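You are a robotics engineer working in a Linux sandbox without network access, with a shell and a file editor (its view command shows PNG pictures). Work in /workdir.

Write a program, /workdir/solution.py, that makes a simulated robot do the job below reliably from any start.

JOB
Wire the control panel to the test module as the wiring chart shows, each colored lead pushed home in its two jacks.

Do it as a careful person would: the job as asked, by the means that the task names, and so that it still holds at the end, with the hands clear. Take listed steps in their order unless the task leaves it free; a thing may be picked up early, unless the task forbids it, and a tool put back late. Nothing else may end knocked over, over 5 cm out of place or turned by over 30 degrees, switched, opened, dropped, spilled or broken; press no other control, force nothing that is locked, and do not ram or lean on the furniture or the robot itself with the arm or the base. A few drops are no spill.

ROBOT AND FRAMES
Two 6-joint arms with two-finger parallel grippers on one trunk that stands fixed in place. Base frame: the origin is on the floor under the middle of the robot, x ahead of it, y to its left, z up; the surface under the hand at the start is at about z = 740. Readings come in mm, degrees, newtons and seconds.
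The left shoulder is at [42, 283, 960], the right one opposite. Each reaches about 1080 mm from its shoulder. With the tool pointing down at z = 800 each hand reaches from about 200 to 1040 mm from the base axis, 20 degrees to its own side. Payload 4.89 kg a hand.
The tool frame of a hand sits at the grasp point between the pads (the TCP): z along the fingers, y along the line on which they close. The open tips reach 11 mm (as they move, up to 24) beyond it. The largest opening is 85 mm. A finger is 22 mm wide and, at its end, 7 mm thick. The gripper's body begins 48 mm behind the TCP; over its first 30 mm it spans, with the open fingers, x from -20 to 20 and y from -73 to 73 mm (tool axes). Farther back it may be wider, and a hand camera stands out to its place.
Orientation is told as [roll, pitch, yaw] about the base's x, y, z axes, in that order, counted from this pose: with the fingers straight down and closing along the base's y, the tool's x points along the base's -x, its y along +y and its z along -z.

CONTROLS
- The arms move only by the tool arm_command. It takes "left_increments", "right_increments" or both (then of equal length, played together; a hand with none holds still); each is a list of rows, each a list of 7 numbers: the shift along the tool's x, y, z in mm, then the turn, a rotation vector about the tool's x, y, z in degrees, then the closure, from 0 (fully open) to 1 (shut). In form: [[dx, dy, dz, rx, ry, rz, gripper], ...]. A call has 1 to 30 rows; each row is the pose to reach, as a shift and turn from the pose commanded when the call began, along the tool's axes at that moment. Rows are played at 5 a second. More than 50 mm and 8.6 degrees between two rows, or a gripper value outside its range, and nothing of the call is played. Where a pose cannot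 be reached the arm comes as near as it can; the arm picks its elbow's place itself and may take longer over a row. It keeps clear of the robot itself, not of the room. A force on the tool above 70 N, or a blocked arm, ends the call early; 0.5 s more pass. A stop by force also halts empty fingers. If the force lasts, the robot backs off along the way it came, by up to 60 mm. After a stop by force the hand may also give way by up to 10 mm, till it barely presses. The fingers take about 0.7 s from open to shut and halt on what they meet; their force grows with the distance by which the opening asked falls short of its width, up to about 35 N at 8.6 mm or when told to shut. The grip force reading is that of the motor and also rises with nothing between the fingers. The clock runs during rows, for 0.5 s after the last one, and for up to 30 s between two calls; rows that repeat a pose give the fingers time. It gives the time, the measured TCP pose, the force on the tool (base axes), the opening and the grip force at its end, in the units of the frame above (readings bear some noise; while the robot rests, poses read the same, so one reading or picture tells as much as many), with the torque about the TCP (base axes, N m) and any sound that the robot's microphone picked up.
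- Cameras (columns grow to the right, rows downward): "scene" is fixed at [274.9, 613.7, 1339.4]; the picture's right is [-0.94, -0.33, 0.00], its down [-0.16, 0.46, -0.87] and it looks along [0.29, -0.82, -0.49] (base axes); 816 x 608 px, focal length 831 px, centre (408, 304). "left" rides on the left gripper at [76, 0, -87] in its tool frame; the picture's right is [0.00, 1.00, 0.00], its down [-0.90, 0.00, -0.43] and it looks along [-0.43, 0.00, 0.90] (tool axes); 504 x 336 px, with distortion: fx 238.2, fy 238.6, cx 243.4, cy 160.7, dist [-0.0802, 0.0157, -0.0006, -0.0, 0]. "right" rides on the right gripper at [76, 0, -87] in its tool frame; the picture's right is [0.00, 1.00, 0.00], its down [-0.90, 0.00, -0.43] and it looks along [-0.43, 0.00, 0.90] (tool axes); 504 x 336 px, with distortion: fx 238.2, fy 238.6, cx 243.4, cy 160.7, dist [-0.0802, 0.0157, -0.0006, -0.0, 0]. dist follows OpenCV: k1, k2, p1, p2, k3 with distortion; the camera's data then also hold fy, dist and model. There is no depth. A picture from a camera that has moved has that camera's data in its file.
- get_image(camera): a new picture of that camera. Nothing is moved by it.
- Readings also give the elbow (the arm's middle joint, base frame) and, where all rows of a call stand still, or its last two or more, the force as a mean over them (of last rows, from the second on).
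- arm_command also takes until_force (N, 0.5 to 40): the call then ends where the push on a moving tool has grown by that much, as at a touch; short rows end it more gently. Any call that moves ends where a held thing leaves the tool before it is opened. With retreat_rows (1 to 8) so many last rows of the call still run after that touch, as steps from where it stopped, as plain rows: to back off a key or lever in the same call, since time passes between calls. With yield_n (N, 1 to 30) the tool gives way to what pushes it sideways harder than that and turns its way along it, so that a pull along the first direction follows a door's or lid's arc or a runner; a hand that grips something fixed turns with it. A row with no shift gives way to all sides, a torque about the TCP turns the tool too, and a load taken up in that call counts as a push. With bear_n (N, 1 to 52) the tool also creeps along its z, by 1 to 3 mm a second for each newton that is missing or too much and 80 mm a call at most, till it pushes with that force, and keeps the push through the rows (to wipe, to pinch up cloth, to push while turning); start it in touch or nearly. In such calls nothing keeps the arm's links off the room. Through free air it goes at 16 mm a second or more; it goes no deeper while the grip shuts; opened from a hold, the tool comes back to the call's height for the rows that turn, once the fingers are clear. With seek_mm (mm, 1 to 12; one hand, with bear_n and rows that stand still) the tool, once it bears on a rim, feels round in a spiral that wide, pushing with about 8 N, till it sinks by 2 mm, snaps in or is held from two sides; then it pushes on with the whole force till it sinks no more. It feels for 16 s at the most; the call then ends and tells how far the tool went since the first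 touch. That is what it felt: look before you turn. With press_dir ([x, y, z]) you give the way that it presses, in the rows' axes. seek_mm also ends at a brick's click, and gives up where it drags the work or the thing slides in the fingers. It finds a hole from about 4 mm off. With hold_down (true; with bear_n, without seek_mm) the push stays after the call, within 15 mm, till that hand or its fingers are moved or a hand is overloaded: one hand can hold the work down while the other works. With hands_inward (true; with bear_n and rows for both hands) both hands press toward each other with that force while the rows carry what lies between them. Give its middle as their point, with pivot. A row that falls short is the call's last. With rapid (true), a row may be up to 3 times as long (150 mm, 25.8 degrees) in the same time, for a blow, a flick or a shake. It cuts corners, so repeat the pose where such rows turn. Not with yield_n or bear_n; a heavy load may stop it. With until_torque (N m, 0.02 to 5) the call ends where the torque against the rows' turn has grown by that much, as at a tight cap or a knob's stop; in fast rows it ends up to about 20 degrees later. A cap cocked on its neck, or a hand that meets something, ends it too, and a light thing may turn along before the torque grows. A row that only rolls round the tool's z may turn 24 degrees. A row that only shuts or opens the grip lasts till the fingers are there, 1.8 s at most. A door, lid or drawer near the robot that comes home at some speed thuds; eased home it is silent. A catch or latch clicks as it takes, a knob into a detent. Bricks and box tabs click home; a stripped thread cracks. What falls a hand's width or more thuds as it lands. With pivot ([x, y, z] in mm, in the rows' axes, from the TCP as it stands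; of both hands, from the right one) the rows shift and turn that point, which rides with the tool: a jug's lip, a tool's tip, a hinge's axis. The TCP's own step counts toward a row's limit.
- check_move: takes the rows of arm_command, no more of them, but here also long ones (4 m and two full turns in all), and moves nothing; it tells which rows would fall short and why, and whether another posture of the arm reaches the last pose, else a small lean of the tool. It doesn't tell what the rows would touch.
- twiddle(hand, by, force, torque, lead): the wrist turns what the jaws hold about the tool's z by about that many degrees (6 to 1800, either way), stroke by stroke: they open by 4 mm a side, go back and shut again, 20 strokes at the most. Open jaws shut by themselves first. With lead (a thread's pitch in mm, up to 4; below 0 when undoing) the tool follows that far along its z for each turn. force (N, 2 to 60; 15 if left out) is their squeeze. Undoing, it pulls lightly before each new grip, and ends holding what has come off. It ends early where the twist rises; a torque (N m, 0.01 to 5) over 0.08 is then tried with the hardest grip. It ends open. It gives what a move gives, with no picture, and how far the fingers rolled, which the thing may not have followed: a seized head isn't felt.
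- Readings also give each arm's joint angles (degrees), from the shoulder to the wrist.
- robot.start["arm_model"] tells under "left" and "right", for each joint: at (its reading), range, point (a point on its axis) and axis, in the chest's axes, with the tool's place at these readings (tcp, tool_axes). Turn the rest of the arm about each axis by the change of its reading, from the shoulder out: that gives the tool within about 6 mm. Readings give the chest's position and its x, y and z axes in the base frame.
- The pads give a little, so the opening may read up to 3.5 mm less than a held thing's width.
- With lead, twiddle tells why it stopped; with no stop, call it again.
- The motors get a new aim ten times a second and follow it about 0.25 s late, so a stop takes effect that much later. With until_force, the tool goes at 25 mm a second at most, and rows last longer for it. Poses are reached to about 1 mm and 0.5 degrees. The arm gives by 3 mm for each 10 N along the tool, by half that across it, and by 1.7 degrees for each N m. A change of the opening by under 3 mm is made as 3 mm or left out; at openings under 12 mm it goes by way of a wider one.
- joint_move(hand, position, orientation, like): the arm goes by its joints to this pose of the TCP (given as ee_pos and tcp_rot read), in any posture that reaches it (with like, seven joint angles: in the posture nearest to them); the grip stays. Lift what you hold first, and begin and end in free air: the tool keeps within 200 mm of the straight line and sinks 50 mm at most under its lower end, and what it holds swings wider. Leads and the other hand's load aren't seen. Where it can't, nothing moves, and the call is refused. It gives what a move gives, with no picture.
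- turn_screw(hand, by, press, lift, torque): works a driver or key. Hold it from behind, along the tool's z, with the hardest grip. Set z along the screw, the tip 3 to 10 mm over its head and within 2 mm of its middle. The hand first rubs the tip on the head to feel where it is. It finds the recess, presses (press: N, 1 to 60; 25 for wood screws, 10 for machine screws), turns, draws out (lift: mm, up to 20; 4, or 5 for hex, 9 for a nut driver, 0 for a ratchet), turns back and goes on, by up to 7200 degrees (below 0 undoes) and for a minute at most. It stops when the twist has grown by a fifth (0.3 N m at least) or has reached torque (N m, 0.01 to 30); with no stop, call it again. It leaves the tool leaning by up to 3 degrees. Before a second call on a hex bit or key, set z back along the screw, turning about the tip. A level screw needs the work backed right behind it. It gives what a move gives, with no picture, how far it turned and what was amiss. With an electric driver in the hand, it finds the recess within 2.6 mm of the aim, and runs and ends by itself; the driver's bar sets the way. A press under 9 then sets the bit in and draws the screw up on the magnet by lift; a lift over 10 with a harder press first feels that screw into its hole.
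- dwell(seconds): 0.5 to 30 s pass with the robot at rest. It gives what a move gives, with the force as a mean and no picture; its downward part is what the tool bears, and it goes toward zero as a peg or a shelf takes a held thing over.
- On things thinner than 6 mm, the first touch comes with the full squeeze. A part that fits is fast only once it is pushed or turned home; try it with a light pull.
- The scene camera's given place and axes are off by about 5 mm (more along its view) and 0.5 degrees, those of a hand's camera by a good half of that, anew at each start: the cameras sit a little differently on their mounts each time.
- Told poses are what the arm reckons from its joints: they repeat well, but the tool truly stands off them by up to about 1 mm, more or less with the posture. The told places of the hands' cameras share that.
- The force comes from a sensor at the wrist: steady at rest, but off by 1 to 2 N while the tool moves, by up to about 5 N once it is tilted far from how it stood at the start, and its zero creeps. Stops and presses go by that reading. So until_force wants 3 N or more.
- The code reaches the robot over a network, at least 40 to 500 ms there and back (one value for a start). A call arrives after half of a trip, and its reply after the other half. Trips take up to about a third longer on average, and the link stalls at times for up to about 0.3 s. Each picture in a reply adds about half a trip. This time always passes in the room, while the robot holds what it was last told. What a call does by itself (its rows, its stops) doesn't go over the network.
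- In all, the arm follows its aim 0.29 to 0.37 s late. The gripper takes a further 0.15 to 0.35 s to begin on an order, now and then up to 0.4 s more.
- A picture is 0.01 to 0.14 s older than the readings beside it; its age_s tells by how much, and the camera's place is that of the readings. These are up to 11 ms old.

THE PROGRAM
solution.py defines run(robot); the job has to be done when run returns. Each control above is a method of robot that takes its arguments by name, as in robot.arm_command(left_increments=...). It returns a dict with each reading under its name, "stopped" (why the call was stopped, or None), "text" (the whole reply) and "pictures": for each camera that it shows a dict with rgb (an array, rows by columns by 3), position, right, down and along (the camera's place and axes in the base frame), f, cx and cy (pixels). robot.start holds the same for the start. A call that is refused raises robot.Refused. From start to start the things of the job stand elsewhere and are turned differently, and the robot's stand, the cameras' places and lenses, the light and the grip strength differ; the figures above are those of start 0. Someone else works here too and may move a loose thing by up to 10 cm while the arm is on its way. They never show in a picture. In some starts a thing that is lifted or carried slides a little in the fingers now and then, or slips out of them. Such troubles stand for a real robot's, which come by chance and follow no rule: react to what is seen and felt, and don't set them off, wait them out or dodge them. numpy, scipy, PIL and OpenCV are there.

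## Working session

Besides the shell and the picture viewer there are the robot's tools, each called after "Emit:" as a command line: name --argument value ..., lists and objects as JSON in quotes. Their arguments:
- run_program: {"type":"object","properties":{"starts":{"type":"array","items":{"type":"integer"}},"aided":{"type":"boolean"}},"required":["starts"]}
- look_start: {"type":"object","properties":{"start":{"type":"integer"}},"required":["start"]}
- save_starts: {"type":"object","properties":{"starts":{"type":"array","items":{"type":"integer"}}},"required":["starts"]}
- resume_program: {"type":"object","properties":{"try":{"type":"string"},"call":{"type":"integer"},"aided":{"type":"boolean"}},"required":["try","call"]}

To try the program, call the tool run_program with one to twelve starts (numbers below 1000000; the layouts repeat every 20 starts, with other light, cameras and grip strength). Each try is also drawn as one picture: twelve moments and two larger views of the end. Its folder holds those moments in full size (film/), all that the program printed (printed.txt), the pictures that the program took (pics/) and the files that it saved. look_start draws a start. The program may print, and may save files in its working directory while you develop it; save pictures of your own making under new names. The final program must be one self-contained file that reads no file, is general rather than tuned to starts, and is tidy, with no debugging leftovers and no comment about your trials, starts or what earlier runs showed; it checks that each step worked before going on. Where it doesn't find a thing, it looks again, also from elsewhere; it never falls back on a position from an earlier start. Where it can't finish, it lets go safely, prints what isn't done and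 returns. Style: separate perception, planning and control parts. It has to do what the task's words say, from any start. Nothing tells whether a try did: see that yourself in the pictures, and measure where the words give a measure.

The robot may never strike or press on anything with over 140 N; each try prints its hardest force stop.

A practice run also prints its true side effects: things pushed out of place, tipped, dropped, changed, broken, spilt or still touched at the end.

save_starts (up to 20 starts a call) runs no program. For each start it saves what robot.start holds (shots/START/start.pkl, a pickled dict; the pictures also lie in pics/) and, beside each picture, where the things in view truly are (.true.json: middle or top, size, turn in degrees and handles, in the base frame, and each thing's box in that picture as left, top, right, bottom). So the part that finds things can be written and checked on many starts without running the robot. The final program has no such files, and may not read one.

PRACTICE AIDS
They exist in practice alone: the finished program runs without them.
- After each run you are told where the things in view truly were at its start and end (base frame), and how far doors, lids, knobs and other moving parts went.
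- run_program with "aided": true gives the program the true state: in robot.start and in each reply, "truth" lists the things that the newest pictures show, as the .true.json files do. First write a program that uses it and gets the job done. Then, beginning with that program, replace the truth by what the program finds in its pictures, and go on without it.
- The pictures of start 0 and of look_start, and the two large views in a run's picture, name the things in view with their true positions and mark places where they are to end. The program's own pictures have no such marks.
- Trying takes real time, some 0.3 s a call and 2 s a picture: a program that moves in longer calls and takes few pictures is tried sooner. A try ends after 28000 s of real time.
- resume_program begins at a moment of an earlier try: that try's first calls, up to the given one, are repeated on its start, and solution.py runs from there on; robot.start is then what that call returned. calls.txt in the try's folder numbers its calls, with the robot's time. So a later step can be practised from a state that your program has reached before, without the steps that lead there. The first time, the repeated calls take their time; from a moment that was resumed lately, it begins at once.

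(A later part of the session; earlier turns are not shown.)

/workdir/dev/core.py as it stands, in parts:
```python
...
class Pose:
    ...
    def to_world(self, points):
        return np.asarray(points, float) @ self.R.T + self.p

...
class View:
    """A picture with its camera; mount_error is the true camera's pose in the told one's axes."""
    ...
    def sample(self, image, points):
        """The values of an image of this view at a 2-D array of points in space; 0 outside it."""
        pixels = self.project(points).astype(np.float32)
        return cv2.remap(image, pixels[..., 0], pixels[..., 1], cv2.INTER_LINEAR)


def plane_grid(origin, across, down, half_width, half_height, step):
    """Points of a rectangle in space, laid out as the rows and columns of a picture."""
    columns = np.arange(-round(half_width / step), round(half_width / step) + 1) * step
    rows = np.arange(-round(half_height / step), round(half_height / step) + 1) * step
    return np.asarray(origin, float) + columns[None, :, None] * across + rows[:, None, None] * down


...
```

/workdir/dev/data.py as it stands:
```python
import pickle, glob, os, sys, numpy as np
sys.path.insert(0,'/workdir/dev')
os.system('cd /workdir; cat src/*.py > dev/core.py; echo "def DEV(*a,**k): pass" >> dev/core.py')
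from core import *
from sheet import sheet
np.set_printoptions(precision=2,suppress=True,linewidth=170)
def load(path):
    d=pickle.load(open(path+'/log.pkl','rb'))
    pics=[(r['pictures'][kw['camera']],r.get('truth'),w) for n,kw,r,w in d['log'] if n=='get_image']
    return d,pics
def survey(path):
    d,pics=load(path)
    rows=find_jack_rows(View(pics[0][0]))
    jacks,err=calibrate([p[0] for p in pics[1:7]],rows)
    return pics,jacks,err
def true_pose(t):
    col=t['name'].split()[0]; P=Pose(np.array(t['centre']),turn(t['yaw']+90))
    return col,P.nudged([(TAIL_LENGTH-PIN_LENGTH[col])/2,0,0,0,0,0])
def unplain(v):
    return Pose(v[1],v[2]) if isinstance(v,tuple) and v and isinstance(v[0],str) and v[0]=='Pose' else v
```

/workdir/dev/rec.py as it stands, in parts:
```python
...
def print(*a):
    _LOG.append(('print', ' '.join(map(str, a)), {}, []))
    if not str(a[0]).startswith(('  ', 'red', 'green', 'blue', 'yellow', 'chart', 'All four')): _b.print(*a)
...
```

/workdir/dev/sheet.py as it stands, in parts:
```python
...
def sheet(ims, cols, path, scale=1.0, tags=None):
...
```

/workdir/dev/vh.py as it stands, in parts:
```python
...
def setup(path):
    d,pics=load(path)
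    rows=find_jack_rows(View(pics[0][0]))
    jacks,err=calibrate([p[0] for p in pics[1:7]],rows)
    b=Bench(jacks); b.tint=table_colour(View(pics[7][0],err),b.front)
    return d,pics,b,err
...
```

Emit:
run_program --starts '[20,26,30,33,34,38,51,49]' --aided true

```text
start 20: the program ran to its end; ended at 599 s after 240 calls; force stops 0; side effects: none; picture: runs/015_start20/film.png
truly, at the start (base frame, mm): green lead middle [475.0, 45.0, 743.0]; green plug middle [589.0, 73.0, 746.0], turned -91.0 degrees; green plug middle [588.0, 15.0, 746.0], turned -91.0 degrees; red lead middle [422.0, -38.0, 744.0]; red plug middle [535.0, -14.0, 746.0], turned -93.0 degrees; red plug middle [532.0, -73.0, 747.0], turned -92.0 degrees; yellow lead middle [471.0, -101.0, 743.0]; yellow plug middle [581.0, -136.0, 746.0], turned -122.0 degrees; yellow plug middle [550.0, -185.0, 746.0], turned -122.0 degrees; blue lead middle [467.0, -275.0, 743.0]; blue plug middle [585.0, -275.0, 746.0], turned -104.0 degrees; blue plug middle [571.0, -331.0, 746.0], turned -104.0 degrees; new decoder middle [560.0, -455.0, 755.0], turned -90.0 degrees; antistatic pad middle [560.0, -455.0, 746.0], turned -90.0 degrees; scrap tray middle [455.0, -455.0, 751.0], turned -90.0 degrees; stone abutment middle [650.0, 285.0, 770.0], turned -90.0 degrees
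truly, at the end (base frame, mm): green lead middle [534.0, -46.0, 758.0]; green plug middle [633.0, 37.0, 780.0], turned -90.0 degrees; green plug middle [634.0, -151.0, 780.0], turned -90.0 degrees; red lead middle [560.0, -56.0, 767.0]; red plug middle [631.0, 85.0, 780.0], turned -89.0 degrees; red plug middle [631.0, -199.0, 781.0], turned -91.0 degrees; yellow lead middle [561.0, -153.0, 758.0]; yellow plug middle [631.0, -11.0, 780.0], turned -89.0 degrees; yellow plug middle [631.0, -295.0, 780.0], turned -89.0 degrees; blue lead middle [530.0, -153.0, 760.0]; blue plug middle [633.0, -59.0, 780.0], turned -90.0 degrees; blue plug middle [633.0, -247.0, 780.0], turned -90.0 degrees; wiring chart middle [867.0, -89.0, 885.0], turned -87.0 degrees; bridge track middle [585.0, 455.0, 745.0], turned -90.0 degrees; new decoder middle [560.0, -455.0, 755.0], turned -90.0 degrees; girder span middle [647.0, 500.0, 750.0], turned -90.0 degrees
seated 8 failures 0 598.5
cpu 65.6

start 26: the program ran to its end; ended at 463 s after 233 calls; force stops 0; side effects: none; picture: runs/015_start26/film.png
truly, at the start (base frame, mm): green lead middle [483.0, 188.0, 743.0]; green plug middle [581.0, 254.0, 746.0], turned -70.0 degrees; green plug middle [600.0, 199.0, 746.0], turned -70.0 degrees; red lead middle [538.0, 79.0, 744.0]; red plug middle [642.0, 119.0, 746.0], turned -83.0 degrees; red plug middle [649.0, 61.0, 746.0], turned -83.0 degrees; yellow lead middle [456.0, 87.0, 743.0]; yellow plug middle [568.0, 111.0, 746.0], turned -92.0 degrees; yellow plug middle [566.0, 53.0, 746.0], turned -92.0 degrees; blue lead middle [418.0, -117.0, 742.0]; blue plug middle [534.0, -102.0, 746.0], turned -97.0 degrees; blue plug middle [527.0, -159.0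, 746.0], turned -97.0 degrees; new decoder middle [610.0, -305.0, 755.0], turned -90.0 degrees; track signal middle [635.0, 470.0, 781.0], turned 180.0 degrees; antistatic pad middle [610.0, -305.0, 746.0], turned -90.0 degrees; stone abutment middle [700.0, 435.0, 770.0], turned -90.0 degrees
truly, at the end (base frame, mm): green lead middle [580.0, 92.0, 760.0]; green plug middle [684.0, 187.0, 780.0], turned -90.0 degrees; green plug middle [683.0, -1.0, 780.0], turned -90.0 degrees; red lead middle [604.0, 92.0, 758.0]; red plug middle [681.0, 235.0, 780.0], turned -90.0 degrees; red plug middle [681.0, -49.0, 780.0], turned -90.0 degrees; yellow lead middle [603.0, -3.0, 760.0]; yellow plug middle [681.0, 139.0, 780.0], turned -90.0 degrees; yellow plug middle [681.0, -145.0, 780.0], turned -90.0 degrees; blue lead middle [580.0, -2.0, 761.0]; blue plug middle [684.0, 91.0, 780.0], turned -90.0 degrees; blue plug middle [683.0, -97.0, 780.0], turned -90.0 degrees; wiring chart middle [928.0, -5.0, 885.0], turned -89.0 degrees; track signal middle [635.0, 470.0, 781.0], turned 180.0 degrees; new decoder middle [610.0, -305.0, 755.0], turned -90.0 degrees; antistatic pad middle [610.0, -305.0, 746.0], turned -90.0 degrees
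seated 8 failures 0 463.0
cpu 61.4

start 30: the program ran to its end; ended at 729 s after 316 calls; force stops 0; side effects: none; picture: runs/015_start30/film.png
truly, at the start (base frame, mm): green lead middle [472.0, 58.0, 743.0]; green plug middle [577.0, 110.0, 746.0], turned -78.0 degrees; green plug middle [589.0, 54.0, 746.0], turned -78.0 degrees; red lead middle [534.0, -16.0, 743.0]; red plug middle [649.0, -7.0, 746.0], turned -100.0 degrees; red plug middle [639.0, -64.0, 746.0], turned -100.0 degrees; yellow lead middle [539.0, -187.0, 743.0]; yellow plug middle [651.0, -167.0, 746.0], turned -91.0 degrees; yellow plug middle [650.0, -225.0, 746.0], turned -91.0 degrees; blue lead middle [416.0, -226.0, 742.0]; blue plug middle [533.0, -229.0, 746.0], turned -106.0 degrees; blue plug middle [518.0, -285.0, 746.0], turned -106.0 degrees; track signal middle [635.0, 320.0, 781.0], turned -180.0 degrees; stone abutment middle [700.0, 285.0, 770.0], turned -90.0 degrees; new decoder middle [610.0, -455.0, 755.0], turned -90.0 degrees; scrap tray middle [505.0, -455.0, 751.0], turned -90.0 degrees
truly, at the end (base frame, mm): green lead middle [580.0, -58.0, 761.0]; green plug middle [683.0, 37.0, 780.0], turned -90.0 degrees; green plug middle [683.0, -151.0, 780.0], turned -90.0 degrees; red lead middle [600.0, -62.0, 758.0]; red plug middle [680.0, 84.0, 780.0], turned -86.0 degrees; red plug middle [681.0, -198.0, 780.0], turned -93.0 degrees; yellow lead middle [603.0, -153.0, 759.0]; yellow plug middle [681.0, -11.0, 779.0], turned -90.0 degrees; yellow plug middle [681.0, -295.0, 780.0], turned -90.0 degrees; blue lead middle [580.0, -153.0, 759.0]; blue plug middle [683.0, -59.0, 780.0], turned -90.0 degrees; blue plug middle [683.0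, -247.0, 780.0], turned -90.0 degrees; wiring chart middle [928.0, -99.0, 885.0], turned -89.0 degrees; new decoder middle [610.0, -455.0, 755.0], turned -90.0 degrees; bridge track middle [635.0, 455.0, 745.0], turned -90.0 degrees; short stone pier middle [790.0, 275.0, 774.0], turned -90.0 degrees
seated 8 failures 3 728.0
cpu 75.9

start 33: the program ran to its end; ended at 605 s after 294 calls; force stops 0; side effects: none; picture: runs/015_start33/film.png
truly, at the start (base frame, mm): green lead middle [497.0, 97.0, 744.0]; green plug middle [601.0, 157.0, 746.0], turned -72.0 degrees; green plug middle [610.0, 106.0, 746.0], turned -72.0 degrees; red lead middle [534.0, 34.0, 744.0]; red plug middle [647.0, 59.0, 746.0], turned -86.0 degrees; red plug middle [644.0, 3.0, 746.0], turned -92.0 degrees; yellow lead middle [535.0, -86.0, 743.0]; yellow plug middle [646.0, -54.0, 746.0], turned -89.0 degrees; yellow plug middle [647.0, -112.0, 746.0], turned -89.0 degrees; blue lead middle [502.0, -172.0, 743.0]; blue plug middle [619.0, -178.0, 746.0], turned -107.0 degrees; blue plug middle [602.0, -233.0, 746.0], turned -107.0 degrees; new decoder middle [610.0, -405.0, 755.0], turned -90.0 degrees; antistatic pad middle [610.0, -405.0, 746.0], turned -90.0 degrees; locomotive shell middle [630.0, -570.0, 819.0], turned -90.0 degrees; scrap tray middle [505.0, -405.0, 751.0], turned -90.0 degrees
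truly, at the end (base frame, mm): green lead middle [580.0, -8.0, 761.0]; green plug middle [684.0, 87.0, 780.0], turned -90.0 degrees; green plug middle [683.0, -101.0, 780.0], turned -90.0 degrees; red lead middle [605.0, -8.0, 761.0]; red plug middle [681.0, 134.0, 780.0], turned -87.0 degrees; red plug middle [681.0, -149.0, 779.0], turned -92.0 degrees; yellow lead middle [600.0, -97.0, 763.0]; yellow plug middle [681.0, 39.0, 780.0], turned -89.0 degrees; yellow plug middle [681.0, -244.0, 780.0], turned -93.0 degrees; blue lead middle [581.0, -105.0, 759.0]; blue plug middle [683.0, -9.0, 780.0], turned -90.0 degrees; blue plug middle [683.0, -197.0, 780.0], turned -90.0 degrees; wiring chart middle [922.0, -62.0, 885.0], turned -88.0 degrees; bridge track middle [635.0, 505.0, 745.0], turned -90.0 degrees; new decoder middle [610.0, -405.0, 755.0], turned -90.0 degrees; antistatic pad middle [610.0, -405.0, 746.0], turned -90.0 degrees
seated 8 failures 3 604.8
cpu 62.3

start 34: the program ran to its end; ended at 465 s after 231 calls; force stops 0; side effects: none; picture: runs/015_start34/film.png
truly, at the start (base frame, mm): green lead middle [432.0, 205.0, 743.0]; green plug middle [546.0, 233.0, 746.0], turned -90.0 degrees; green plug middle [546.0, 175.0, 746.0], turned -90.0 degrees; red lead middle [461.0, 94.0, 743.0]; red plug middle [571.0, 128.0, 746.0], turned -87.0 degrees; red plug middle [574.0, 71.0, 746.0], turned -87.0 degrees; yellow lead middle [434.0, -35.0, 744.0]; yellow plug middle [534.0, 25.0, 746.0], turned -73.0 degrees; yellow plug middle [548.0, -30.0, 746.0], turned -78.0 degrees; blue lead middle [385.0, -107.0, 744.0]; blue plug middle [502.0, -97.0, 746.0], turned -96.0 degrees; blue plug middle [494.0, -151.0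, 746.0], turned -99.0 degrees; new decoder middle [560.0, -305.0, 755.0], turned -90.0 degrees; antistatic pad middle [560.0, -305.0, 746.0], turned -90.0 degrees; locomotive shell middle [580.0, -470.0, 819.0], turned -90.0 degrees; wiring chart middle [865.0, 25.0, 885.0], turned -93.0 degrees
truly, at the end (base frame, mm): green lead middle [530.0, 92.0, 761.0]; green plug middle [633.0, 187.0, 780.0], turned -90.0 degrees; green plug middle [634.0, -1.0, 780.0], turned -90.0 degrees; red lead middle [554.0, 93.0, 759.0]; red plug middle [631.0, 235.0, 780.0], turned -90.0 degrees; red plug middle [631.0, -49.0, 780.0], turned -90.0 degrees; yellow lead middle [552.0, -6.0, 761.0]; yellow plug middle [631.0, 138.0, 780.0], turned -89.0 degrees; yellow plug middle [631.0, -145.0, 780.0], turned -90.0 degrees; blue lead middle [530.0, -4.0, 760.0]; blue plug middle [634.0, 91.0, 780.0], turned -90.0 degrees; blue plug middle [633.0, -97.0, 780.0], turned -90.0 degrees; wiring chart middle [865.0, 25.0, 885.0], turned -93.0 degrees; track signal middle [585.0, 470.0, 781.0], turned 180.0 degrees; bridge track middle [585.0, 605.0, 745.0], turned -90.0 degrees; stone abutment middle [650.0, 435.0, 770.0], turned -90.0 degrees
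seated 8 failures 0 464.5
cpu 56.4

start 38: the program ran to its end; ended at 790 s after 362 calls; force stops 0; side effects: none; picture: runs/015_start38/film.png
truly, at the start (base frame, mm): green lead middle [454.0, 269.0, 743.0]; green plug middle [571.0, 276.0, 746.0], turned -101.0 degrees; green plug middle [560.0, 219.0, 746.0], turned -101.0 degrees; red lead middle [479.0, 87.0, 743.0]; red plug middle [556.0, 171.0, 746.0], turned -55.0 degrees; red plug middle [590.0, 123.0, 746.0], turned -55.0 degrees; yellow lead middle [398.0, -42.0, 743.0]; yellow plug middle [479.0, 41.0, 746.0], turned -59.0 degrees; yellow plug middle [509.0, -8.0, 746.0], turned -59.0 degrees; blue lead middle [419.0, -185.0, 743.0]; blue plug middle [528.0, -141.0, 746.0], turned -82.0 degrees; blue plug middle [536.0, -198.0, 746.0], turned -82.0 degrees; stone abutment middle [650.0, 435.0, 770.0], turned -90.0 degrees; track signal middle [585.0, 470.0, 781.0], turned 180.0 degrees; new decoder middle [560.0, -305.0, 755.0], turned -90.0 degrees; short stone pier middle [740.0, 425.0, 774.0], turned -90.0 degrees
truly, at the end (base frame, mm): green lead middle [575.0, 76.0, 773.0]; green plug middle [634.0, 187.0, 780.0], turned -90.0 degrees; green plug middle [633.0, -1.0, 780.0], turned -90.0 degrees; red lead middle [559.0, 100.0, 760.0]; red plug middle [631.0, 235.0, 780.0], turned -90.0 degrees; red plug middle [631.0, -48.0, 779.0], turned -93.0 degrees; yellow lead middle [566.0, -7.0, 761.0]; yellow plug middle [631.0, 139.0, 780.0], turned -89.0 degrees; yellow plug middle [630.0, -144.0, 780.0], turned -93.0 degrees; blue lead middle [578.0, 27.0, 769.0]; blue plug middle [634.0, 91.0, 780.0], turned -90.0 degrees; blue plug middle [633.0, -97.0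, 780.0], turned -90.0 degrees; wiring chart middle [869.0, 45.0, 885.0], turned -90.0 degrees; track signal middle [585.0, 470.0, 781.0], turned 180.0 degrees; bridge track middle [585.0, 605.0, 745.0], turned -90.0 degrees; stone abutment middle [650.0, 435.0, 770.0], turned -90.0 degrees
seated 8 failures 4 789.1
cpu 89.4

start 51: the program ran to its end; ended at 784 s after 349 calls; force stops 0; side effects: none; picture: runs/015_start51/film.png
truly, at the start (base frame, mm): green lead middle [431.0, 184.0, 744.0]; green plug middle [530.0, 253.0, 746.0], turned -70.0 degrees; green plug middle [544.0, 197.0, 746.0], turned -71.0 degrees; red lead middle [411.0, 107.0, 744.0]; red plug middle [519.0, 133.0, 746.0], turned -90.0 degrees; red plug middle [525.0, 78.0, 746.0], turned -92.0 degrees; yellow lead middle [470.0, 43.0, 743.0]; yellow plug middle [589.0, 48.0, 746.0], turned -112.0 degrees; yellow plug middle [567.0, -6.0, 746.0], turned -112.0 degrees; blue lead middle [421.0, -89.0, 743.0]; blue plug middle [538.0, -100.0, 746.0], turned -110.0 degrees; blue plug middle [518.0, -155.0, 746.0], turned -110.0 degrees; stone abutment middle [650.0, 435.0, 770.0], turned -90.0 degrees; track signal middle [585.0, 470.0, 781.0], turned 180.0 degrees; new decoder middle [560.0, -305.0, 755.0], turned -90.0 degrees; locomotive shell middle [580.0, -470.0, 819.0], turned -90.0 degrees
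truly, at the end (base frame, mm): green lead middle [530.0, 94.0, 761.0]; green plug middle [634.0, 187.0, 780.0], turned -90.0 degrees; green plug middle [633.0, -1.0, 780.0], turned -90.0 degrees; red lead middle [555.0, 83.0, 767.0]; red plug middle [631.0, 234.0, 780.0], turned -89.0 degrees; red plug middle [630.0, -48.0, 780.0], turned -94.0 degrees; yellow lead middle [551.0, -1.0, 759.0]; yellow plug middle [631.0, 138.0, 780.0], turned -89.0 degrees; yellow plug middle [631.0, -144.0, 780.0], turned -93.0 degrees; blue lead middle [530.0, -3.0, 760.0]; blue plug middle [633.0, 91.0, 780.0], turned -90.0 degrees; blue plug middle [633.0, -97.0, 780.0], turned -90.0 degrees; wiring chart middle [863.0, 37.0, 885.0], turned -90.0 degrees; track signal middle [585.0, 470.0, 781.0], turned 180.0 degrees; bridge track middle [585.0, 605.0, 745.0], turned -90.0 degrees; stone abutment middle [650.0, 435.0, 770.0], turned -90.0 degrees
seated 8 failures 4 783.3
cpu 84.2

start 49: the program ran to its end; ended at 1054 s after 517 calls; force stops 0; side effects: none; picture: runs/015_start49/film.png
truly, at the start (base frame, mm): green lead middle [533.0, 256.0, 743.0]; green plug middle [650.0, 259.0, 746.0], turned -103.0 degrees; green plug middle [637.0, 202.0, 746.0], turned -103.0 degrees; red lead middle [500.0, 86.0, 743.0]; red plug middle [591.0, 153.0, 746.0], turned -67.0 degrees; red plug middle [616.0, 100.0, 746.0], turned -73.0 degrees; yellow lead middle [520.0, 48.0, 744.0]; yellow plug middle [626.0, 6.0, 746.0], turned -129.0 degrees; yellow plug middle [593.0, -44.0, 746.0], turned -124.0 degrees; blue lead middle [418.0, -177.0, 742.0]; blue plug middle [487.0, -83.0, 746.0], turned -51.0 degrees; blue plug middle [524.0, -127.0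, 746.0], turned -51.0 degrees; stone abutment middle [700.0, 435.0, 770.0], turned -90.0 degrees; track signal middle [635.0, 470.0, 781.0], turned 180.0 degrees; short stone pier middle [790.0, 425.0, 774.0], turned -90.0 degrees; girder span middle [697.0, 530.0, 750.0], turned -90.0 degrees
truly, at the end (base frame, mm): green lead middle [580.0, 91.0, 760.0]; green plug middle [684.0, 187.0, 780.0], turned -90.0 degrees; green plug middle [683.0, -1.0, 780.0], turned -90.0 degrees; red lead middle [603.0, 104.0, 764.0]; red plug middle [681.0, 235.0, 780.0], turned -90.0 degrees; red plug middle [680.0, -48.0, 780.0], turned -94.0 degrees; yellow lead middle [602.0, -5.0, 759.0]; yellow plug middle [681.0, 139.0, 780.0], turned -90.0 degrees; yellow plug middle [681.0, -145.0, 780.0], turned -90.0 degrees; blue lead middle [580.0, -4.0, 761.0]; blue plug middle [684.0, 91.0, 780.0], turned -90.0 degrees; blue plug middle [683.0, -97.0, 780.0], turned -90.0 degrees; wiring chart middle [920.0, 61.0, 885.0], turned -92.0 degrees; track signal middle [635.0, 470.0, 781.0], turned 180.0 degrees; new decoder middle [610.0, -305.0, 755.0], turned -90.0 degrees; short stone pier middle [790.0, 425.0, 774.0], turned -90.0 degrees
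seated 8 failures 6 1053.6
cpu 121.6
```

```bash
cd /workdir; cp solution.py dev/solution_015.py; python dev/show.py 015
```

```text
== 015_start20 r5 g1 r0 y7 y2 g4 b3 b6
   35 y7 (589,-206,-36°) G38:-65,-13,19,1.5,30.9,60 !again 4.4
   54 g4 (588,14,8°) !pinned {0} G57:-5,-5,19,1.5,1.1,4
   62 b3 (585,-274,-14°) G65:-49,-9,19,1.5,21.1,60
== 015_start26 r5 r0 y2 y7 g4 g1 b3 b6
== 015_start30 y7 r0 y2 r5 b6 b3 b3 b3 b3 g4 g1
   35 r5 (639,-62,-19°) !pinned {2} G38:-5,-5,26,1.5,0,4
   51 b3 (567,-178,28°) G54:-21,-5,26,1.5,12.8,40 H56:x6.1 p-22.5 f0.86 w12.7 !plug has slid in fingers
   59 b3 (629,-51,43°) !pinned {5} G62:19,-5,19,2.9,40.5,43 H64:x-12.4 p-4.9 f0.95 w12.7 !plug has slid in fingers
   68 b3 (621,-81,34°) !pinned {2, 5} G71:-1,-1,19,1.7,7.4,4 !haul [ 533. -149.  744.] [-79. -62.  -0.] 0. !haul stopped [-58. -46.  13.] !plug had to be hauled into open first
   75 b3 (576,-130,49°) G78:-17,-5,26,8.8,9.7,38 H80:x-0.8 p-12.3 f0.93 w13.2 P12.8>1,-1,-2.2 snap !unsure {2: 2.7}
== 015_start33 r0 y7 r5 y2 b3 b6 g4 g4 g1 g4 g4
   43 b3 (617,-177,-18°) !pinned {7} G46:7,-5,19,1.5,10.1,4 H48:x-1.6 p-10.3 f0.91 w12.9
   59 g4 (626,99,54°) G62:-25,-5,26,1.5,53.3,60 !haul [540.  14. 744.] [-47. -45.  -0.] -0.7  !plug had to be hauled into open first
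   66 g4 (590,46,44°) G69:43,-5,19,1.5,24.9,43 H71:x4.8 p-13.9 f0.94 w13.2 !plug has slid in fingers
   82 g4 (633,-99,-42°) !pinned {2} G85:-21,-5,26,6.6,10.9,52 !haul [544. -24. 744.] [-88.  74.  -0.] 0.0 1 !plug had to be hauled into open first
== 015_start34 r0 y7 y2 r5 b6 b3 g4 g1
   27 y2 (534,24,23°) !pinned {3} G30:-5,-5,26,1.5,0,4
   59 g4 (541,175,1°) G62:-21,-9,26,1.5,11.3,39 H64:x0.1 p-12.2 f0.94 w13.3
== 015_start38 r0 r5 y2 y7 g1 g4 g4 g4 g4 b6 b3 g4
   53 g4 (580,214,57°) G56:-5,-5,19,1.5,45,44 !plug was held back or lost on its way !unsure {0: 2.9}
   63 g4 (535,90,51°) !pinned {0} G66:-61,-9,19,5,50.4,60 !haul [544. 123. 744.] [ 22. 108.  -0.] 0.2 2 !haul stopped [13. 58. 11.] !plug had to be hauled into open first !unsure {5: 2.5}
   73 g4 (560,126,58°) !pinned {0} G76:43,-1,19,5,37,40 !haul [562. 163. 744.] [  9. 120.  -0.] 1.9 2 !haul stopped [ 3. 36. 10.] !plug had to be hauled into open first !unsure {5: 2.7}
   83 g4 (563,143,60°) !pinned {0} G86:27,-5,19,1.5,19,43 H88:x-13.5 p-4.5 f0.95 w12.8 !plug has slid in fingers
   107 g4 (537,25,-51°) G110:-1,-1,19,6.3,27,32 P12.8>-0,-0.3,-2 snap
== 015_start49 y7 y2 r5 g1 r0 r5 r0 g1 g4 g4 g4 g4 g1 b6 b3
   11 y7 (593,-43,-34°) !pinned {5} G14:-5,-5,26,1.5,0,4
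   27 r5 (621,99,60°) G30:-41,-5,26,1.5,56.2,60 !haul [570.  21. 745.] [-36. -54.  -0.] -0.2  !haul stopped [ -9. -13.  12.] !plug had to be hauled into open first !unsure {2: 3.0}
   48 r0 (590,151,44°) G51:-21,-5,26,1.5,8.4,34 !again 3.3 !again 3.2 P8.6>3.7,-0.4,-1.9 silent !plug didn't go home
   60 r5 (642,49,-29°) G63:-5,-5,26,2.6,0,4 !again 4.2 !again 3.7 P8.4>4.2,-0.4,-0.2 snap !unsure {1: 9.1} !unsure {1: 8.9} !unplug 1 <pop@withdraw>
   92 g1 (654,196,31°) !pinned {0} G95:-5,-5,26,2.6,8,4 H97:x-18.3 p-17.7 f0.95 w13.2 !plug has slid in fingers
   105 g4 (576,193,5°) G108:-29,-9,26,9.6,18.6,48 !plug had to be laid straight first
   112 g4 (593,187,18°) G115:39,-1,19,5,27.5,40 !plug was held back or lost on its way !unsure {0: 4.0}
   123 g4 (580,182,16°) G126:-65,-5,19,5,23.2,60 !haul [528. 164. 745.] [-61. -22.  -0.] -0.1  !plug had to be hauled into open first
== 015_start51 y2 y7 r0 r5 g4 g1 g4 g4 g4 b3 b6 g4
   35 r5 (527,79,-18°) !pinned {4} G38:-5,-5,26,1.5,0,12
   43 g4 (557,181,62°) G46:-5,-5,26,1.5,36,44 !plug was held back or lost on its way !unsure {0: 3.1}
   61 g4 (603,41,-5°) G64:-5,-5,26,2.5,0,4 !again 6.0 !again 5.9 P13.6>-4.2,-0.5,1.4 silent !plug didn't go home
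   69 g4 (579,-5,-36°) G72:23,-5,19,2.6,14.2,43 !haul [500.  58. 744.] [-51.  41.  -0.] 0.1 2 !plug had to be hauled into open first
   76 g4 (543,36,-35°) G79:23,-1,19,1.8,17.9,40 H81:x3.9 p-7.9 f0.95 w12.8 !plug has slid in fingers
   84 b3 (535,-99,-20°) G87:-17,-5,26,1.5,7.8,37 H89:x-2.1 p-16.8 f0.94 w12.8
   100 g4 (572,-2,-34°) !pinned {3} G103:19,-5,19,2.6,11.9,43
```

```bash
cd /workdir/dev; cat > seq.py <<'E'
"""rectified overviews at each round: seq.py run cols [first last]"""
from vh import *
import sys
d,pics,b,err=setup(glob.glob('/workdir/runs/'+sys.argv[1])[0])
ks=[k for k,p in enumerate(pics) if 'find_tasks' in p[2] and 'find_tasks' not in pics[k-1][2]]
if len(sys.argv)>3: ks=[k for k in ks if int(sys.argv[3])<=k+1<=int(sys.argv[4])]
ims=[]
for k in ks:
    v=View(pics[k][0],err); g=plane_grid(b.front.to_world([-95,0,-36]),-b.front.R[:,1],-b.front.R[:,0],280,125,1/0.9)
    ims.append((np.clip(v.sample(v.rgb,g)/255,0,1)**0.8*255).astype(np.uint8))
sheet(ims,int(sys.argv[2]),'z.png',1.0,[k+1 for k in ks])
E
python seq.py 015_start38 3 30 110 && cp z.png z1.png && python seq.py 015_start49 3 15 135 && cp z.png z2.png
```

```text
(no output)
```

View /workdir/dev/z1.png

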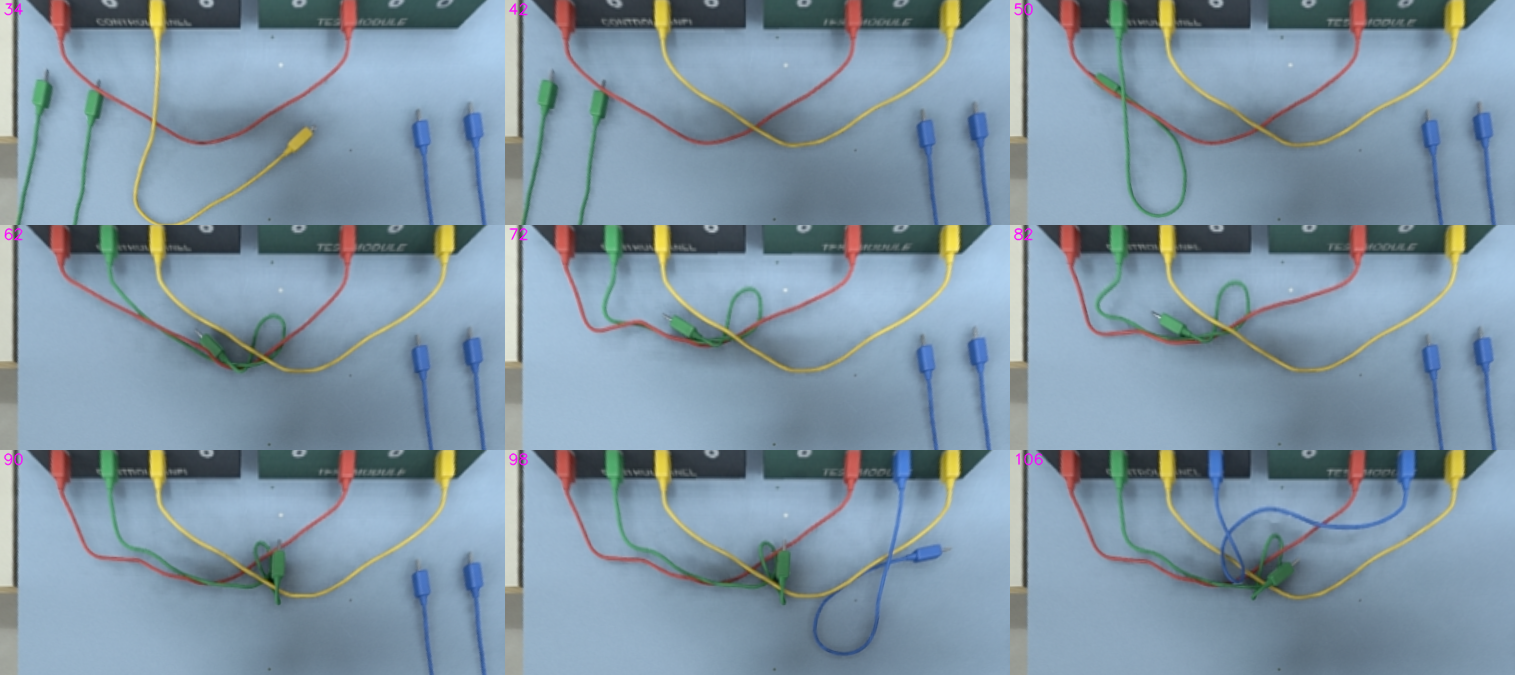

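View /workdir/dev/z2.png

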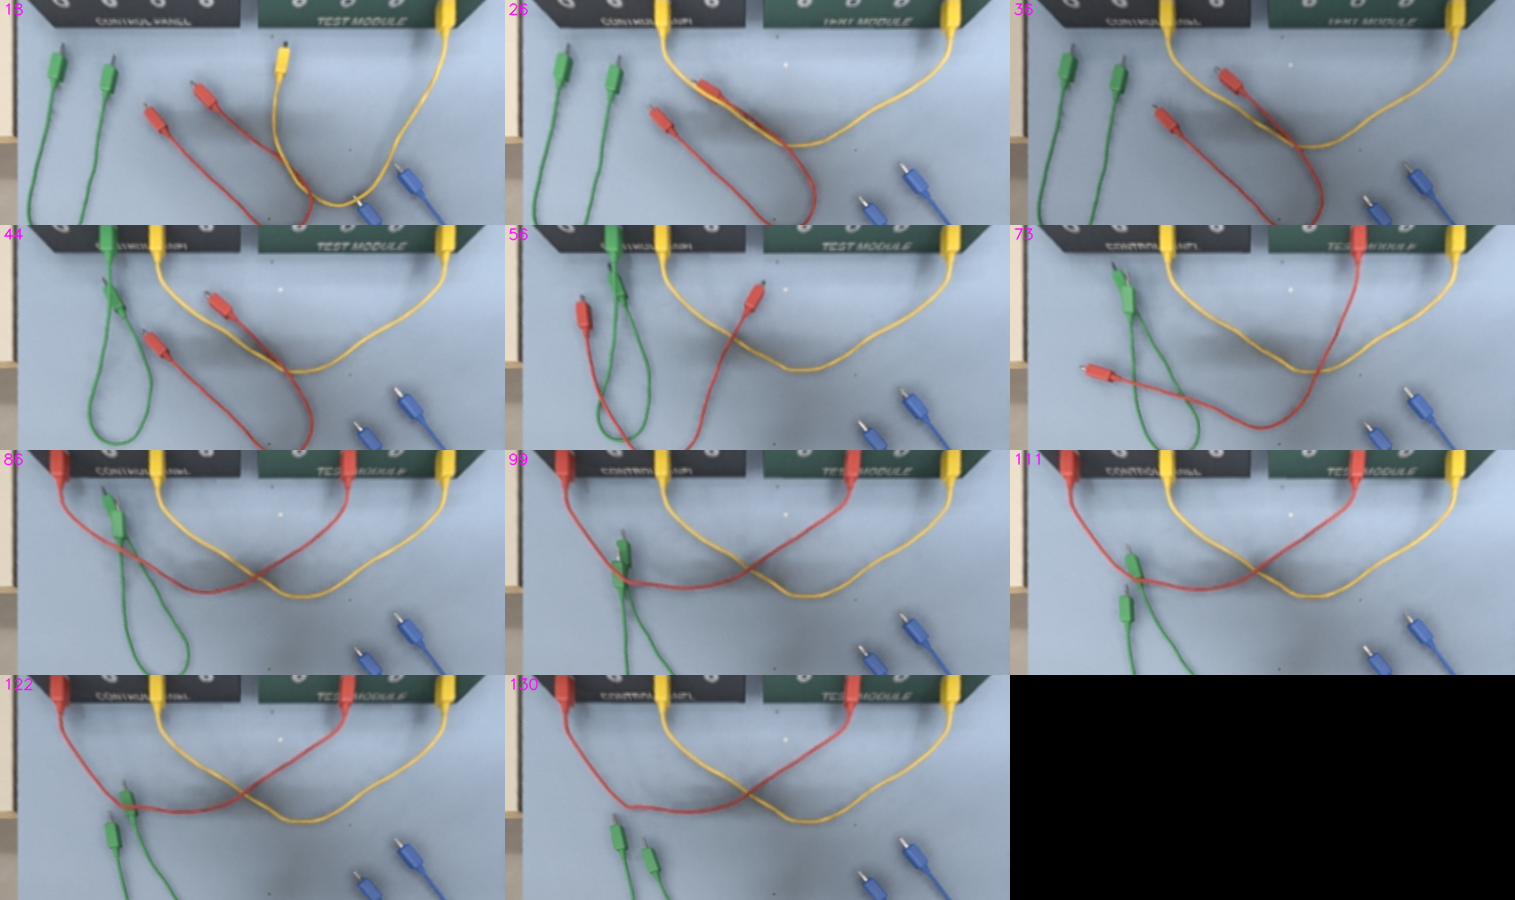

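```bash
cd /workdir/dev; cat > stat.py <<'E'
"""plug motion per step + grasp outcomes"""
import pickle,glob,sys,re,numpy as np
N='rgybgrby'; JY=[190,142,94,46,-46,-94,-142,-190]
for path in sorted(sum((glob.glob('/workdir/runs/'+a+'*') for a in sys.argv[1:]),[])):
    d=pickle.load(open(path+'/log.pkl','rb')); prev=None; step=None; out=[]
    FX={0:(645,-105),2:(695,45),4:(695,45),6:(695,45),9:(695,45),10:(695,-105),11:(645,45),14:(645,45),15:(645,45),18:(645,45),13:(695,-55)}.get(int(path.split('start')[1])%20,(645,-5))
    lastw=[]
    for l in d['log']:
        if l[0]=='print' and l[1].startswith(('red','green','blue','yellow')): step=[l[1][0]+l[1].split()[1],True]
        if l[0]=='print' and 'Setback' in l[1] and step: step[1]=False
        if l[0]=='get_image':
            if 'find_tasks' in l[3] and 'find_tasks' not in lastw:
                T=[(t['name'][0],FX[0]-t['centre'][0],t['centre'][1]-FX[1],(t['yaw']+270)%360-180) for t in l[2]['truth'] if t['name'].endswith('plug') and t['centre'][2]<770]
                if prev and step and step[1]:
                    for c,x,y,h in T:
                        o=min((p for p in prev if p[0]==c),key=lambda p:np.hypot(p[1]-x,p[2]-y),default=None)
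                        if c==step[0][0]:
                            cand=sorted((p for p in prev if p[0]==c),key=lambda p:p[2]); 
                            if len(cand)==2:
                                o=cand[0] if int(step[0][1])<4 else cand[1]; sg=1 if int(step[0][1])<4 else -1
                                out.append(f"{step[0]}[s{sg*(JY[int(step[0][1])]-o[2]):.0f} d{o[1]:.0f}>{x:.0f} in{sg*(y-o[2]):.0f} h{-sg*o[3]:.0f}>{-sg*h:.0f}]")
                        elif o and np.hypot(o[1]-x,o[2]-y)>12: out.append(f"{step[0]} DRAGS {c}({o[1]:.0f},{o[2]:.0f})>({x:.0f},{y:.0f})")
                prev=T
            lastw=l[3]
    print(path[-7:],' '.join(out))
E
mv stat.py moves.py; python moves.py 015
```

```text
start20 r5[s185 d110>110 in1 h-3>15] r5 DRAGS y(64,-31)>(34,-46) r5 DRAGS y(95,-80)>(60,-100) g1[s22 d57>56 in-1 h1>-6] r0 DRAGS y(34,-46)>(22,-53) y7[s137 d22>26 in4 h-38>10] b3[s272 d74>75 in7 h14>59]
start26 r5[s168 d53>53 in-0 h7>4] y2[s86 d129>129 in0 h2>2] g4[s255 d114>113 in3 h20>59] b3[s250 d168>164 in7 h7>77]
start30 y7[s128 d44>43 in1 h-1>9] r0[s149 d56>55 in1 h10>20] y2 DRAGS b(162,-124)>(131,-81) b6[s61 d131>124 in-8 h1>29] g4[s261 d118>116 in4 h12>61]
start33 r0[s132 d51>51 in0 h2>3] y7[s191 d49>48 in4 h1>28] r5 DRAGS g(85,161)>(73,152) b3[s224 d93>91 in-1 h17>33] g1[s187 d63>61 in-1 h13>37]
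start34 r0[s164 d71>69 in2 h-3>26] y7[s170 d111>110 in-0 h17>24] y2 DRAGS b(142,-143)>(112,-93) r5 DRAGS b(112,-93)>(98,-91) b6[s51 d98>98 in-0 h-4>-3] g4[s234 d99>97 in4 h0>51]
start38 r0[s112 d55>54 in3 h-35>-0] y2[s147 d136>126 in0 h-31>47] g1[s-32 d85>65 in-2 h11>-57] b6[s-44 d117>86 in3 h8>-78]
start49 y7[s151 d69>41 in-6 h-39>-11] g1[s-15 d58>52 in-4 h13>-29] r5 DRAGS g(38,155)>(59,142) r5[s285 d72>136 in12 h6>73] g4[s199 d150>156 in6 h13>67] b6[s14 d208>211 in-21 h40>92]
start51 y2[s145 d78>76 in0 h22>35] r0[s157 d120>118 in1 h2>18] r5 DRAGS g(101,152)>(86,138) g1[s146 d40>40 in0 h6>5] b3[s246 d127>125 in4 h20>60]
```

```bash
cd /workdir/dev; cat calls.py; python calls.py 015_start49 52 54; python calls.py 015_start49 64 66;  python calls.py 015_start51 65 67
```

```text
"""usage: calls.py run firstpic lastpic"""
import pickle,sys,glob
path=glob.glob('/workdir/runs/'+sys.argv[1])[0]; d=pickle.load(open(path+'/log.pkl','rb')); n=0;c=0
for l in d['log']:
    if l[0]=='get_image': n+=1
    if l[0] in('get_image','arm_command'): c+=1
    if int(sys.argv[2])<=n<=int(sys.argv[3]):
        if l[0]=='arm_command':
            r=l[2]; print(c,r['time_s'],[w for w in l[3] if w not in('play','move','<genexpr>')][:2],r['right_ee_pos'],r['right_tcp_rot'],r['right_contact_force'],r['right_grip_width'],(r['stopped'] or '')[:12],(r['stopped'] or '')[29:75],r.get('heard',''))
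        elif l[0]=='get_image': print(c,'pic',n)
        elif l[0]=='print': print('   >',l[1][:120])
151 pic 52
152 304.8 ['grip', 'take'] [586.9, 148.1, 765.8] [0.5, 0.1, 43.7] [0.1, 0.2, -0.3] 12.8   
153 307.2 ['take', 'wire_next'] [561.4, 124.3, 766.7] [0.5, 0.1, 43.7] [0.0, 0.6, 0.2] 12.8   
154 310.3 ['move_plug', 'take'] [561.6, 124.3, 819.7] [0.5, 0.1, 43.7] [0.0, 0.2, -0.8] 12.8   
155 316.2 ['move_plug', 'carry'] [609.9, 235.8, 818.8] [-0.4, 0.1, 0.3] [0.1, -0.2, -0.7] 12.8   
156 pic 53
   >   held [-2.3  0.6 -0. ] [ 0.6 -5.2 -1.4] [0.94 0.06 1.  ] 12.8
157 320.4 ['move_plug', 'insert'] [659.1, 235.1, 799.5] [0.1, -0.1, -0.2] [-0.1, -0.1, 0.0] 12.8   
158 321.7 ['move_plug', 'insert'] [662.3, 234.9, 799.5] [0.1, -0.1, -0.2] [0.1, 0.3, -0.5] 12.8   
159 323.6 ['insert', 'wire_next'] [667.9, 234.9, 798.9] [0.1, 0.0, -0.2] [-0.1, -0.7, -1.9] 12.8 stopped in r : the force on the tool changed by as much as  
160 332.1 ['press', 'insert'] [671.5, 232.8, 796.6] [5.4, -5.6, 0.8] [-0.9, -1.4, 0.0] 13.2 stopped in r ): it sank and bears again, or is held from tw 
   >   again 3.3
161 334.9 ['press', 'insert'] [671.9, 232.8, 796.8] [5.2, -4.4, 0.8] [-28.2, -2.0, -0.9] 12.8   
162 336.2 ['press', 'insert'] [671.6, 232.6, 796.4] [5.6, -5.4, 0.8] [-3.5, 7.2, -4.4] 12.8   
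   >   again 3.2
163 339.0 ['press', 'insert'] [678.5, 233.5, 797.0] [4.4, -5.1, 0.0] [-29.6, -1.0, -3.0] 12.8   
164 340.3 ['press', 'insert'] [678.3, 233.4, 796.7] [4.7, -6.0, -0.1] [-7.8, 5.2, -4.1] 12.8   
   >   push 8.6 [ 3.7 -0.4 -1.9] [ 4.7 -6.   0.2] False
165 342.3 ['withdraw', 'insert'] [662.3, 230.6, 799.7] [4.5, -6.9, -0.5] [0.1, -0.6, -0.2] 13.2   
166 344.1 ['withdraw', 'insert'] [642.5, 230.6, 799.9] [4.5, -6.9, -0.5] [0.4, -0.4, -0.4] 13.2   
167 346.0 ['rise', 'withdraw'] [642.6, 230.6, 819.8] [4.5, -6.9, -0.5] [0.3, -0.3, -0.7] 12.8   
   >   Setback: the plug didn't go home
168 347.8 ['let_go', 'wire'] [624.7, 235.8, 819.9] [0.1, 0.2, -0.2] [-0.1, 0.4, 0.0] 12.8   
169 350.9 ['let_go', 'wire'] [624.9, 235.9, 767.6] [0.1, 0.2, -0.2] [0.5, 0.2, -0.2] 12.8   
170 352.6 ['grip', 'let_go'] [624.9, 235.9, 767.6] [0.1, 0.2, -0.2] [0.3, 0.1, -0.1] 22.8   
171 357.0 ['rise', 'let_go'] [624.5, 236.1, 852.3] [0.1, 0.2, -0.2] [-0.1, 0.3, -0.2] 22.8   
172 359.5 ['go', 'travel'] [740.5, 44.8, 906.1] [0.2, 0.0, 0.1] [-0.3, 0.5, -0.4] 85.2   
173 pic 54
174 361.7 ['go', 'travel'] [739.3, -35.0, 906.1] [-0.2, -0.4, 0.1] [0.0, 0.5, 0.0] 85.2   
194 pic 64
195 399.7 ['grip', 'take'] [636.8, 51.1, 767.0] [0.0, -0.3, -28.8] [-0.3, 0.4, 0.2] 12.8   
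196 401.0 ['take', 'wire_next'] [633.0, 53.5, 768.1] [0.0, -0.3, -28.8] [-0.1, -0.1, -0.3] 12.8   
197 404.0 ['move_plug', 'take'] [633.1, 53.6, 819.1] [0.0, -0.3, -28.8] [-0.1, 0.4, 0.0] 12.8   
198 409.3 ['move_plug', 'carry'] [610.1, -49.2, 819.3] [0.2, 0.0, -0.4] [-0.1, 0.6, -0.2] 12.8   
199 pic 65
   >   held [-1.   0.3 -0. ] [ 0.2  3.6 -1.2] [0.94 0.06 1.  ] 12.8
200 413.5 ['move_plug', 'insert'] [657.5, -48.7, 798.5] [0.2, 0.0, 0.1] [-0.2, 0.4, 0.0] 12.8   
201 414.7 ['move_plug', 'insert'] [662.8, -49.0, 799.7] [-0.3, 0.1, 0.1] [0.0, 0.4, -0.4] 12.8   
202 416.8 ['insert', 'wire_next'] [667.8, -48.9, 799.8] [-0.3, 0.1, 0.1] [-0.6, 0.7, -0.4] 12.8 stopped in r : the force on the tool changed by as much as  
203 426.7 ['press', 'insert'] [672.3, -49.5, 801.5] [-0.3, 1.1, 0.1] [-1.6, -0.6, 0.3] 12.8 stopped in r ): it sank and bears again, or is held from tw 
   >   again 4.2
204 429.6 ['press', 'insert'] [673.3, -49.2, 801.8] [-0.4, 2.5, 0.2] [-26.1, -0.6, 1.2] 12.8   
205 430.8 ['press', 'insert'] [672.9, -49.4, 801.4] [-0.1, 1.5, 0.3] [-3.8, 4.2, -4.1] 12.8   
   >   again 3.7
206 433.6 ['press', 'insert'] [680.9, -49.0, 799.4] [-0.9, 1.8, 0.0] [-28.9, 1.9, -3.4] 12.8   snap
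207 434.9 ['press', 'insert'] [680.6, -49.0, 799.0] [-0.9, 0.8, 0.0] [-6.9, 3.0, -5.8] 12.8   
   >   push 8.4 [ 4.2 -0.4 -0.2] [-0.9  0.8 -0. ] True
208 437.1 ['grip', 'insert'] [680.6, -49.0, 799.0] [-0.9, 0.8, 0.0] [-0.1, 0.4, -0.3] 25.9   
209 440.3 ['rise', 'travel'] [683.0, -50.2, 855.7] [-0.6, 0.2, -0.5] [-0.1, 0.3, -0.1] 25.9   
210 442.2 ['go', 'travel'] [739.1, 46.1, 905.8] [-0.1, 0.1, -0.1] [0.0, 0.3, -0.1] 85.2   
211 pic 66
212 444.6 ['go', 'travel'] [739.8, -35.9, 905.4] [-0.1, 0.0, -0.1] [-0.3, 0.2, 0.2] 85.2   
199 pic 65
200 455.4 ['grip', 'take'] [597.0, 41.6, 766.8] [-0.1, 0.0, -4.7] [-0.4, 0.2, 0.1] 13.2   
201 456.8 ['take', 'wire_next'] [593.4, 42.0, 767.7] [-0.1, 0.0, -4.7] [-0.2, 0.2, -0.1] 13.2   
202 459.9 ['move_plug', 'take'] [592.8, 41.9, 818.8] [-0.1, 0.0, -4.7] [0.0, 0.0, -0.7] 13.2   
203 463.3 ['move_plug', 'carry'] [560.1, -1.0, 818.5] [0.1, -0.1, -0.1] [0.1, 0.5, -0.7] 13.2   
204 pic 66
   >   held [-1.6  0.3 -0. ] [-0.1 -1.3 -0.4] [0.95 0.06 1.  ] 13.2
205 467.5 ['move_plug', 'insert'] [602.8, -0.6, 799.2] [0.1, -0.1, 0.4] [-0.2, 0.1, -0.4] 12.8   
206 468.9 ['move_plug', 'insert'] [606.4, -1.0, 799.1] [-0.3, 0.3, -0.1] [-0.5, 0.5, -0.2] 12.8   
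207 470.9 ['insert', 'wire_next'] [611.8, -1.1, 798.5] [0.1, 0.0, -0.1] [-1.6, 0.1, -0.5] 12.8 stopped in r : the force on the tool changed by as much as  
208 476.2 ['press', 'insert'] [619.6, -1.4, 801.2] [0.0, 0.5, -0.2] [-1.6, 0.2, -1.4] 12.8 stopped in r ): it sank and bears again, or is held from tw 
   >   again 6.0
209 479.2 ['press', 'insert'] [620.0, -1.4, 801.6] [-0.1, 1.3, 0.1] [-24.8, 1.8, 0.8] 12.8   
210 480.6 ['press', 'insert'] [619.7, -1.5, 801.1] [-0.1, 0.5, 0.1] [-5.8, 1.4, -4.1] 12.8   
   >   again 5.9
211 483.5 ['press', 'insert'] [621.1, -1.4, 800.8] [-0.1, -0.1, -0.1] [-30.9, 0.8, -0.8] 12.8   
212 484.9 ['press', 'insert'] [620.8, -1.5, 800.3] [0.1, -1.2, -0.1] [-6.9, 4.3, -6.2] 12.8   
   >   push 13.6 [-4.2 -0.5  1.4] [ 0.1 -1.2 -0.1] False
213 487.2 ['withdraw', 'insert'] [603.5, -2.4, 803.5] [0.1, -1.9, -0.3] [0.2, 0.2, -0.2] 13.2   
214 489.1 ['withdraw', 'insert'] [583.2, -2.5, 803.7] [0.1, -1.9, -0.3] [0.0, 0.3, -0.4] 13.2   
215 491.1 ['rise', 'withdraw'] [583.5, -2.2, 823.8] [0.1, -1.9, -0.3] [0.1, 0.3, -0.6] 13.2   
   >   Setback: the plug didn't go home
216 492.6 ['let_go', 'wire'] [574.1, -6.0, 823.4] [-0.3, -0.1, -0.3] [0.1, 0.4, -0.4] 13.2   
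217 496.1 ['let_go', 'wire'] [574.3, -6.1, 767.7] [-0.4, -0.2, -0.3] [-0.1, -0.1, 3.1] 13.2   
218 498.1 ['grip', 'let_go'] [574.6, -6.0, 767.3] [-0.1, 0.2, -0.3] [-0.2, 1.2, 1.2] 22.8   
219 502.6 ['rise', 'let_go'] [574.1, -6.3, 851.5] [-0.1, 0.1, -0.3] [-0.7, 0.1, -0.3] 22.8   
220 504.7 ['go', 'travel'] [688.8, 45.5, 904.6] [-0.2, 0.2, 0.3] [-0.5, -0.2, -0.2] 84.8   
221 pic 67
222 507.9 ['go', 'travel'] [503.9, 46.1, 993.8] [0.0, -8.4, -0.1] [-0.3, 0.3, -0.5] 84.8   
```

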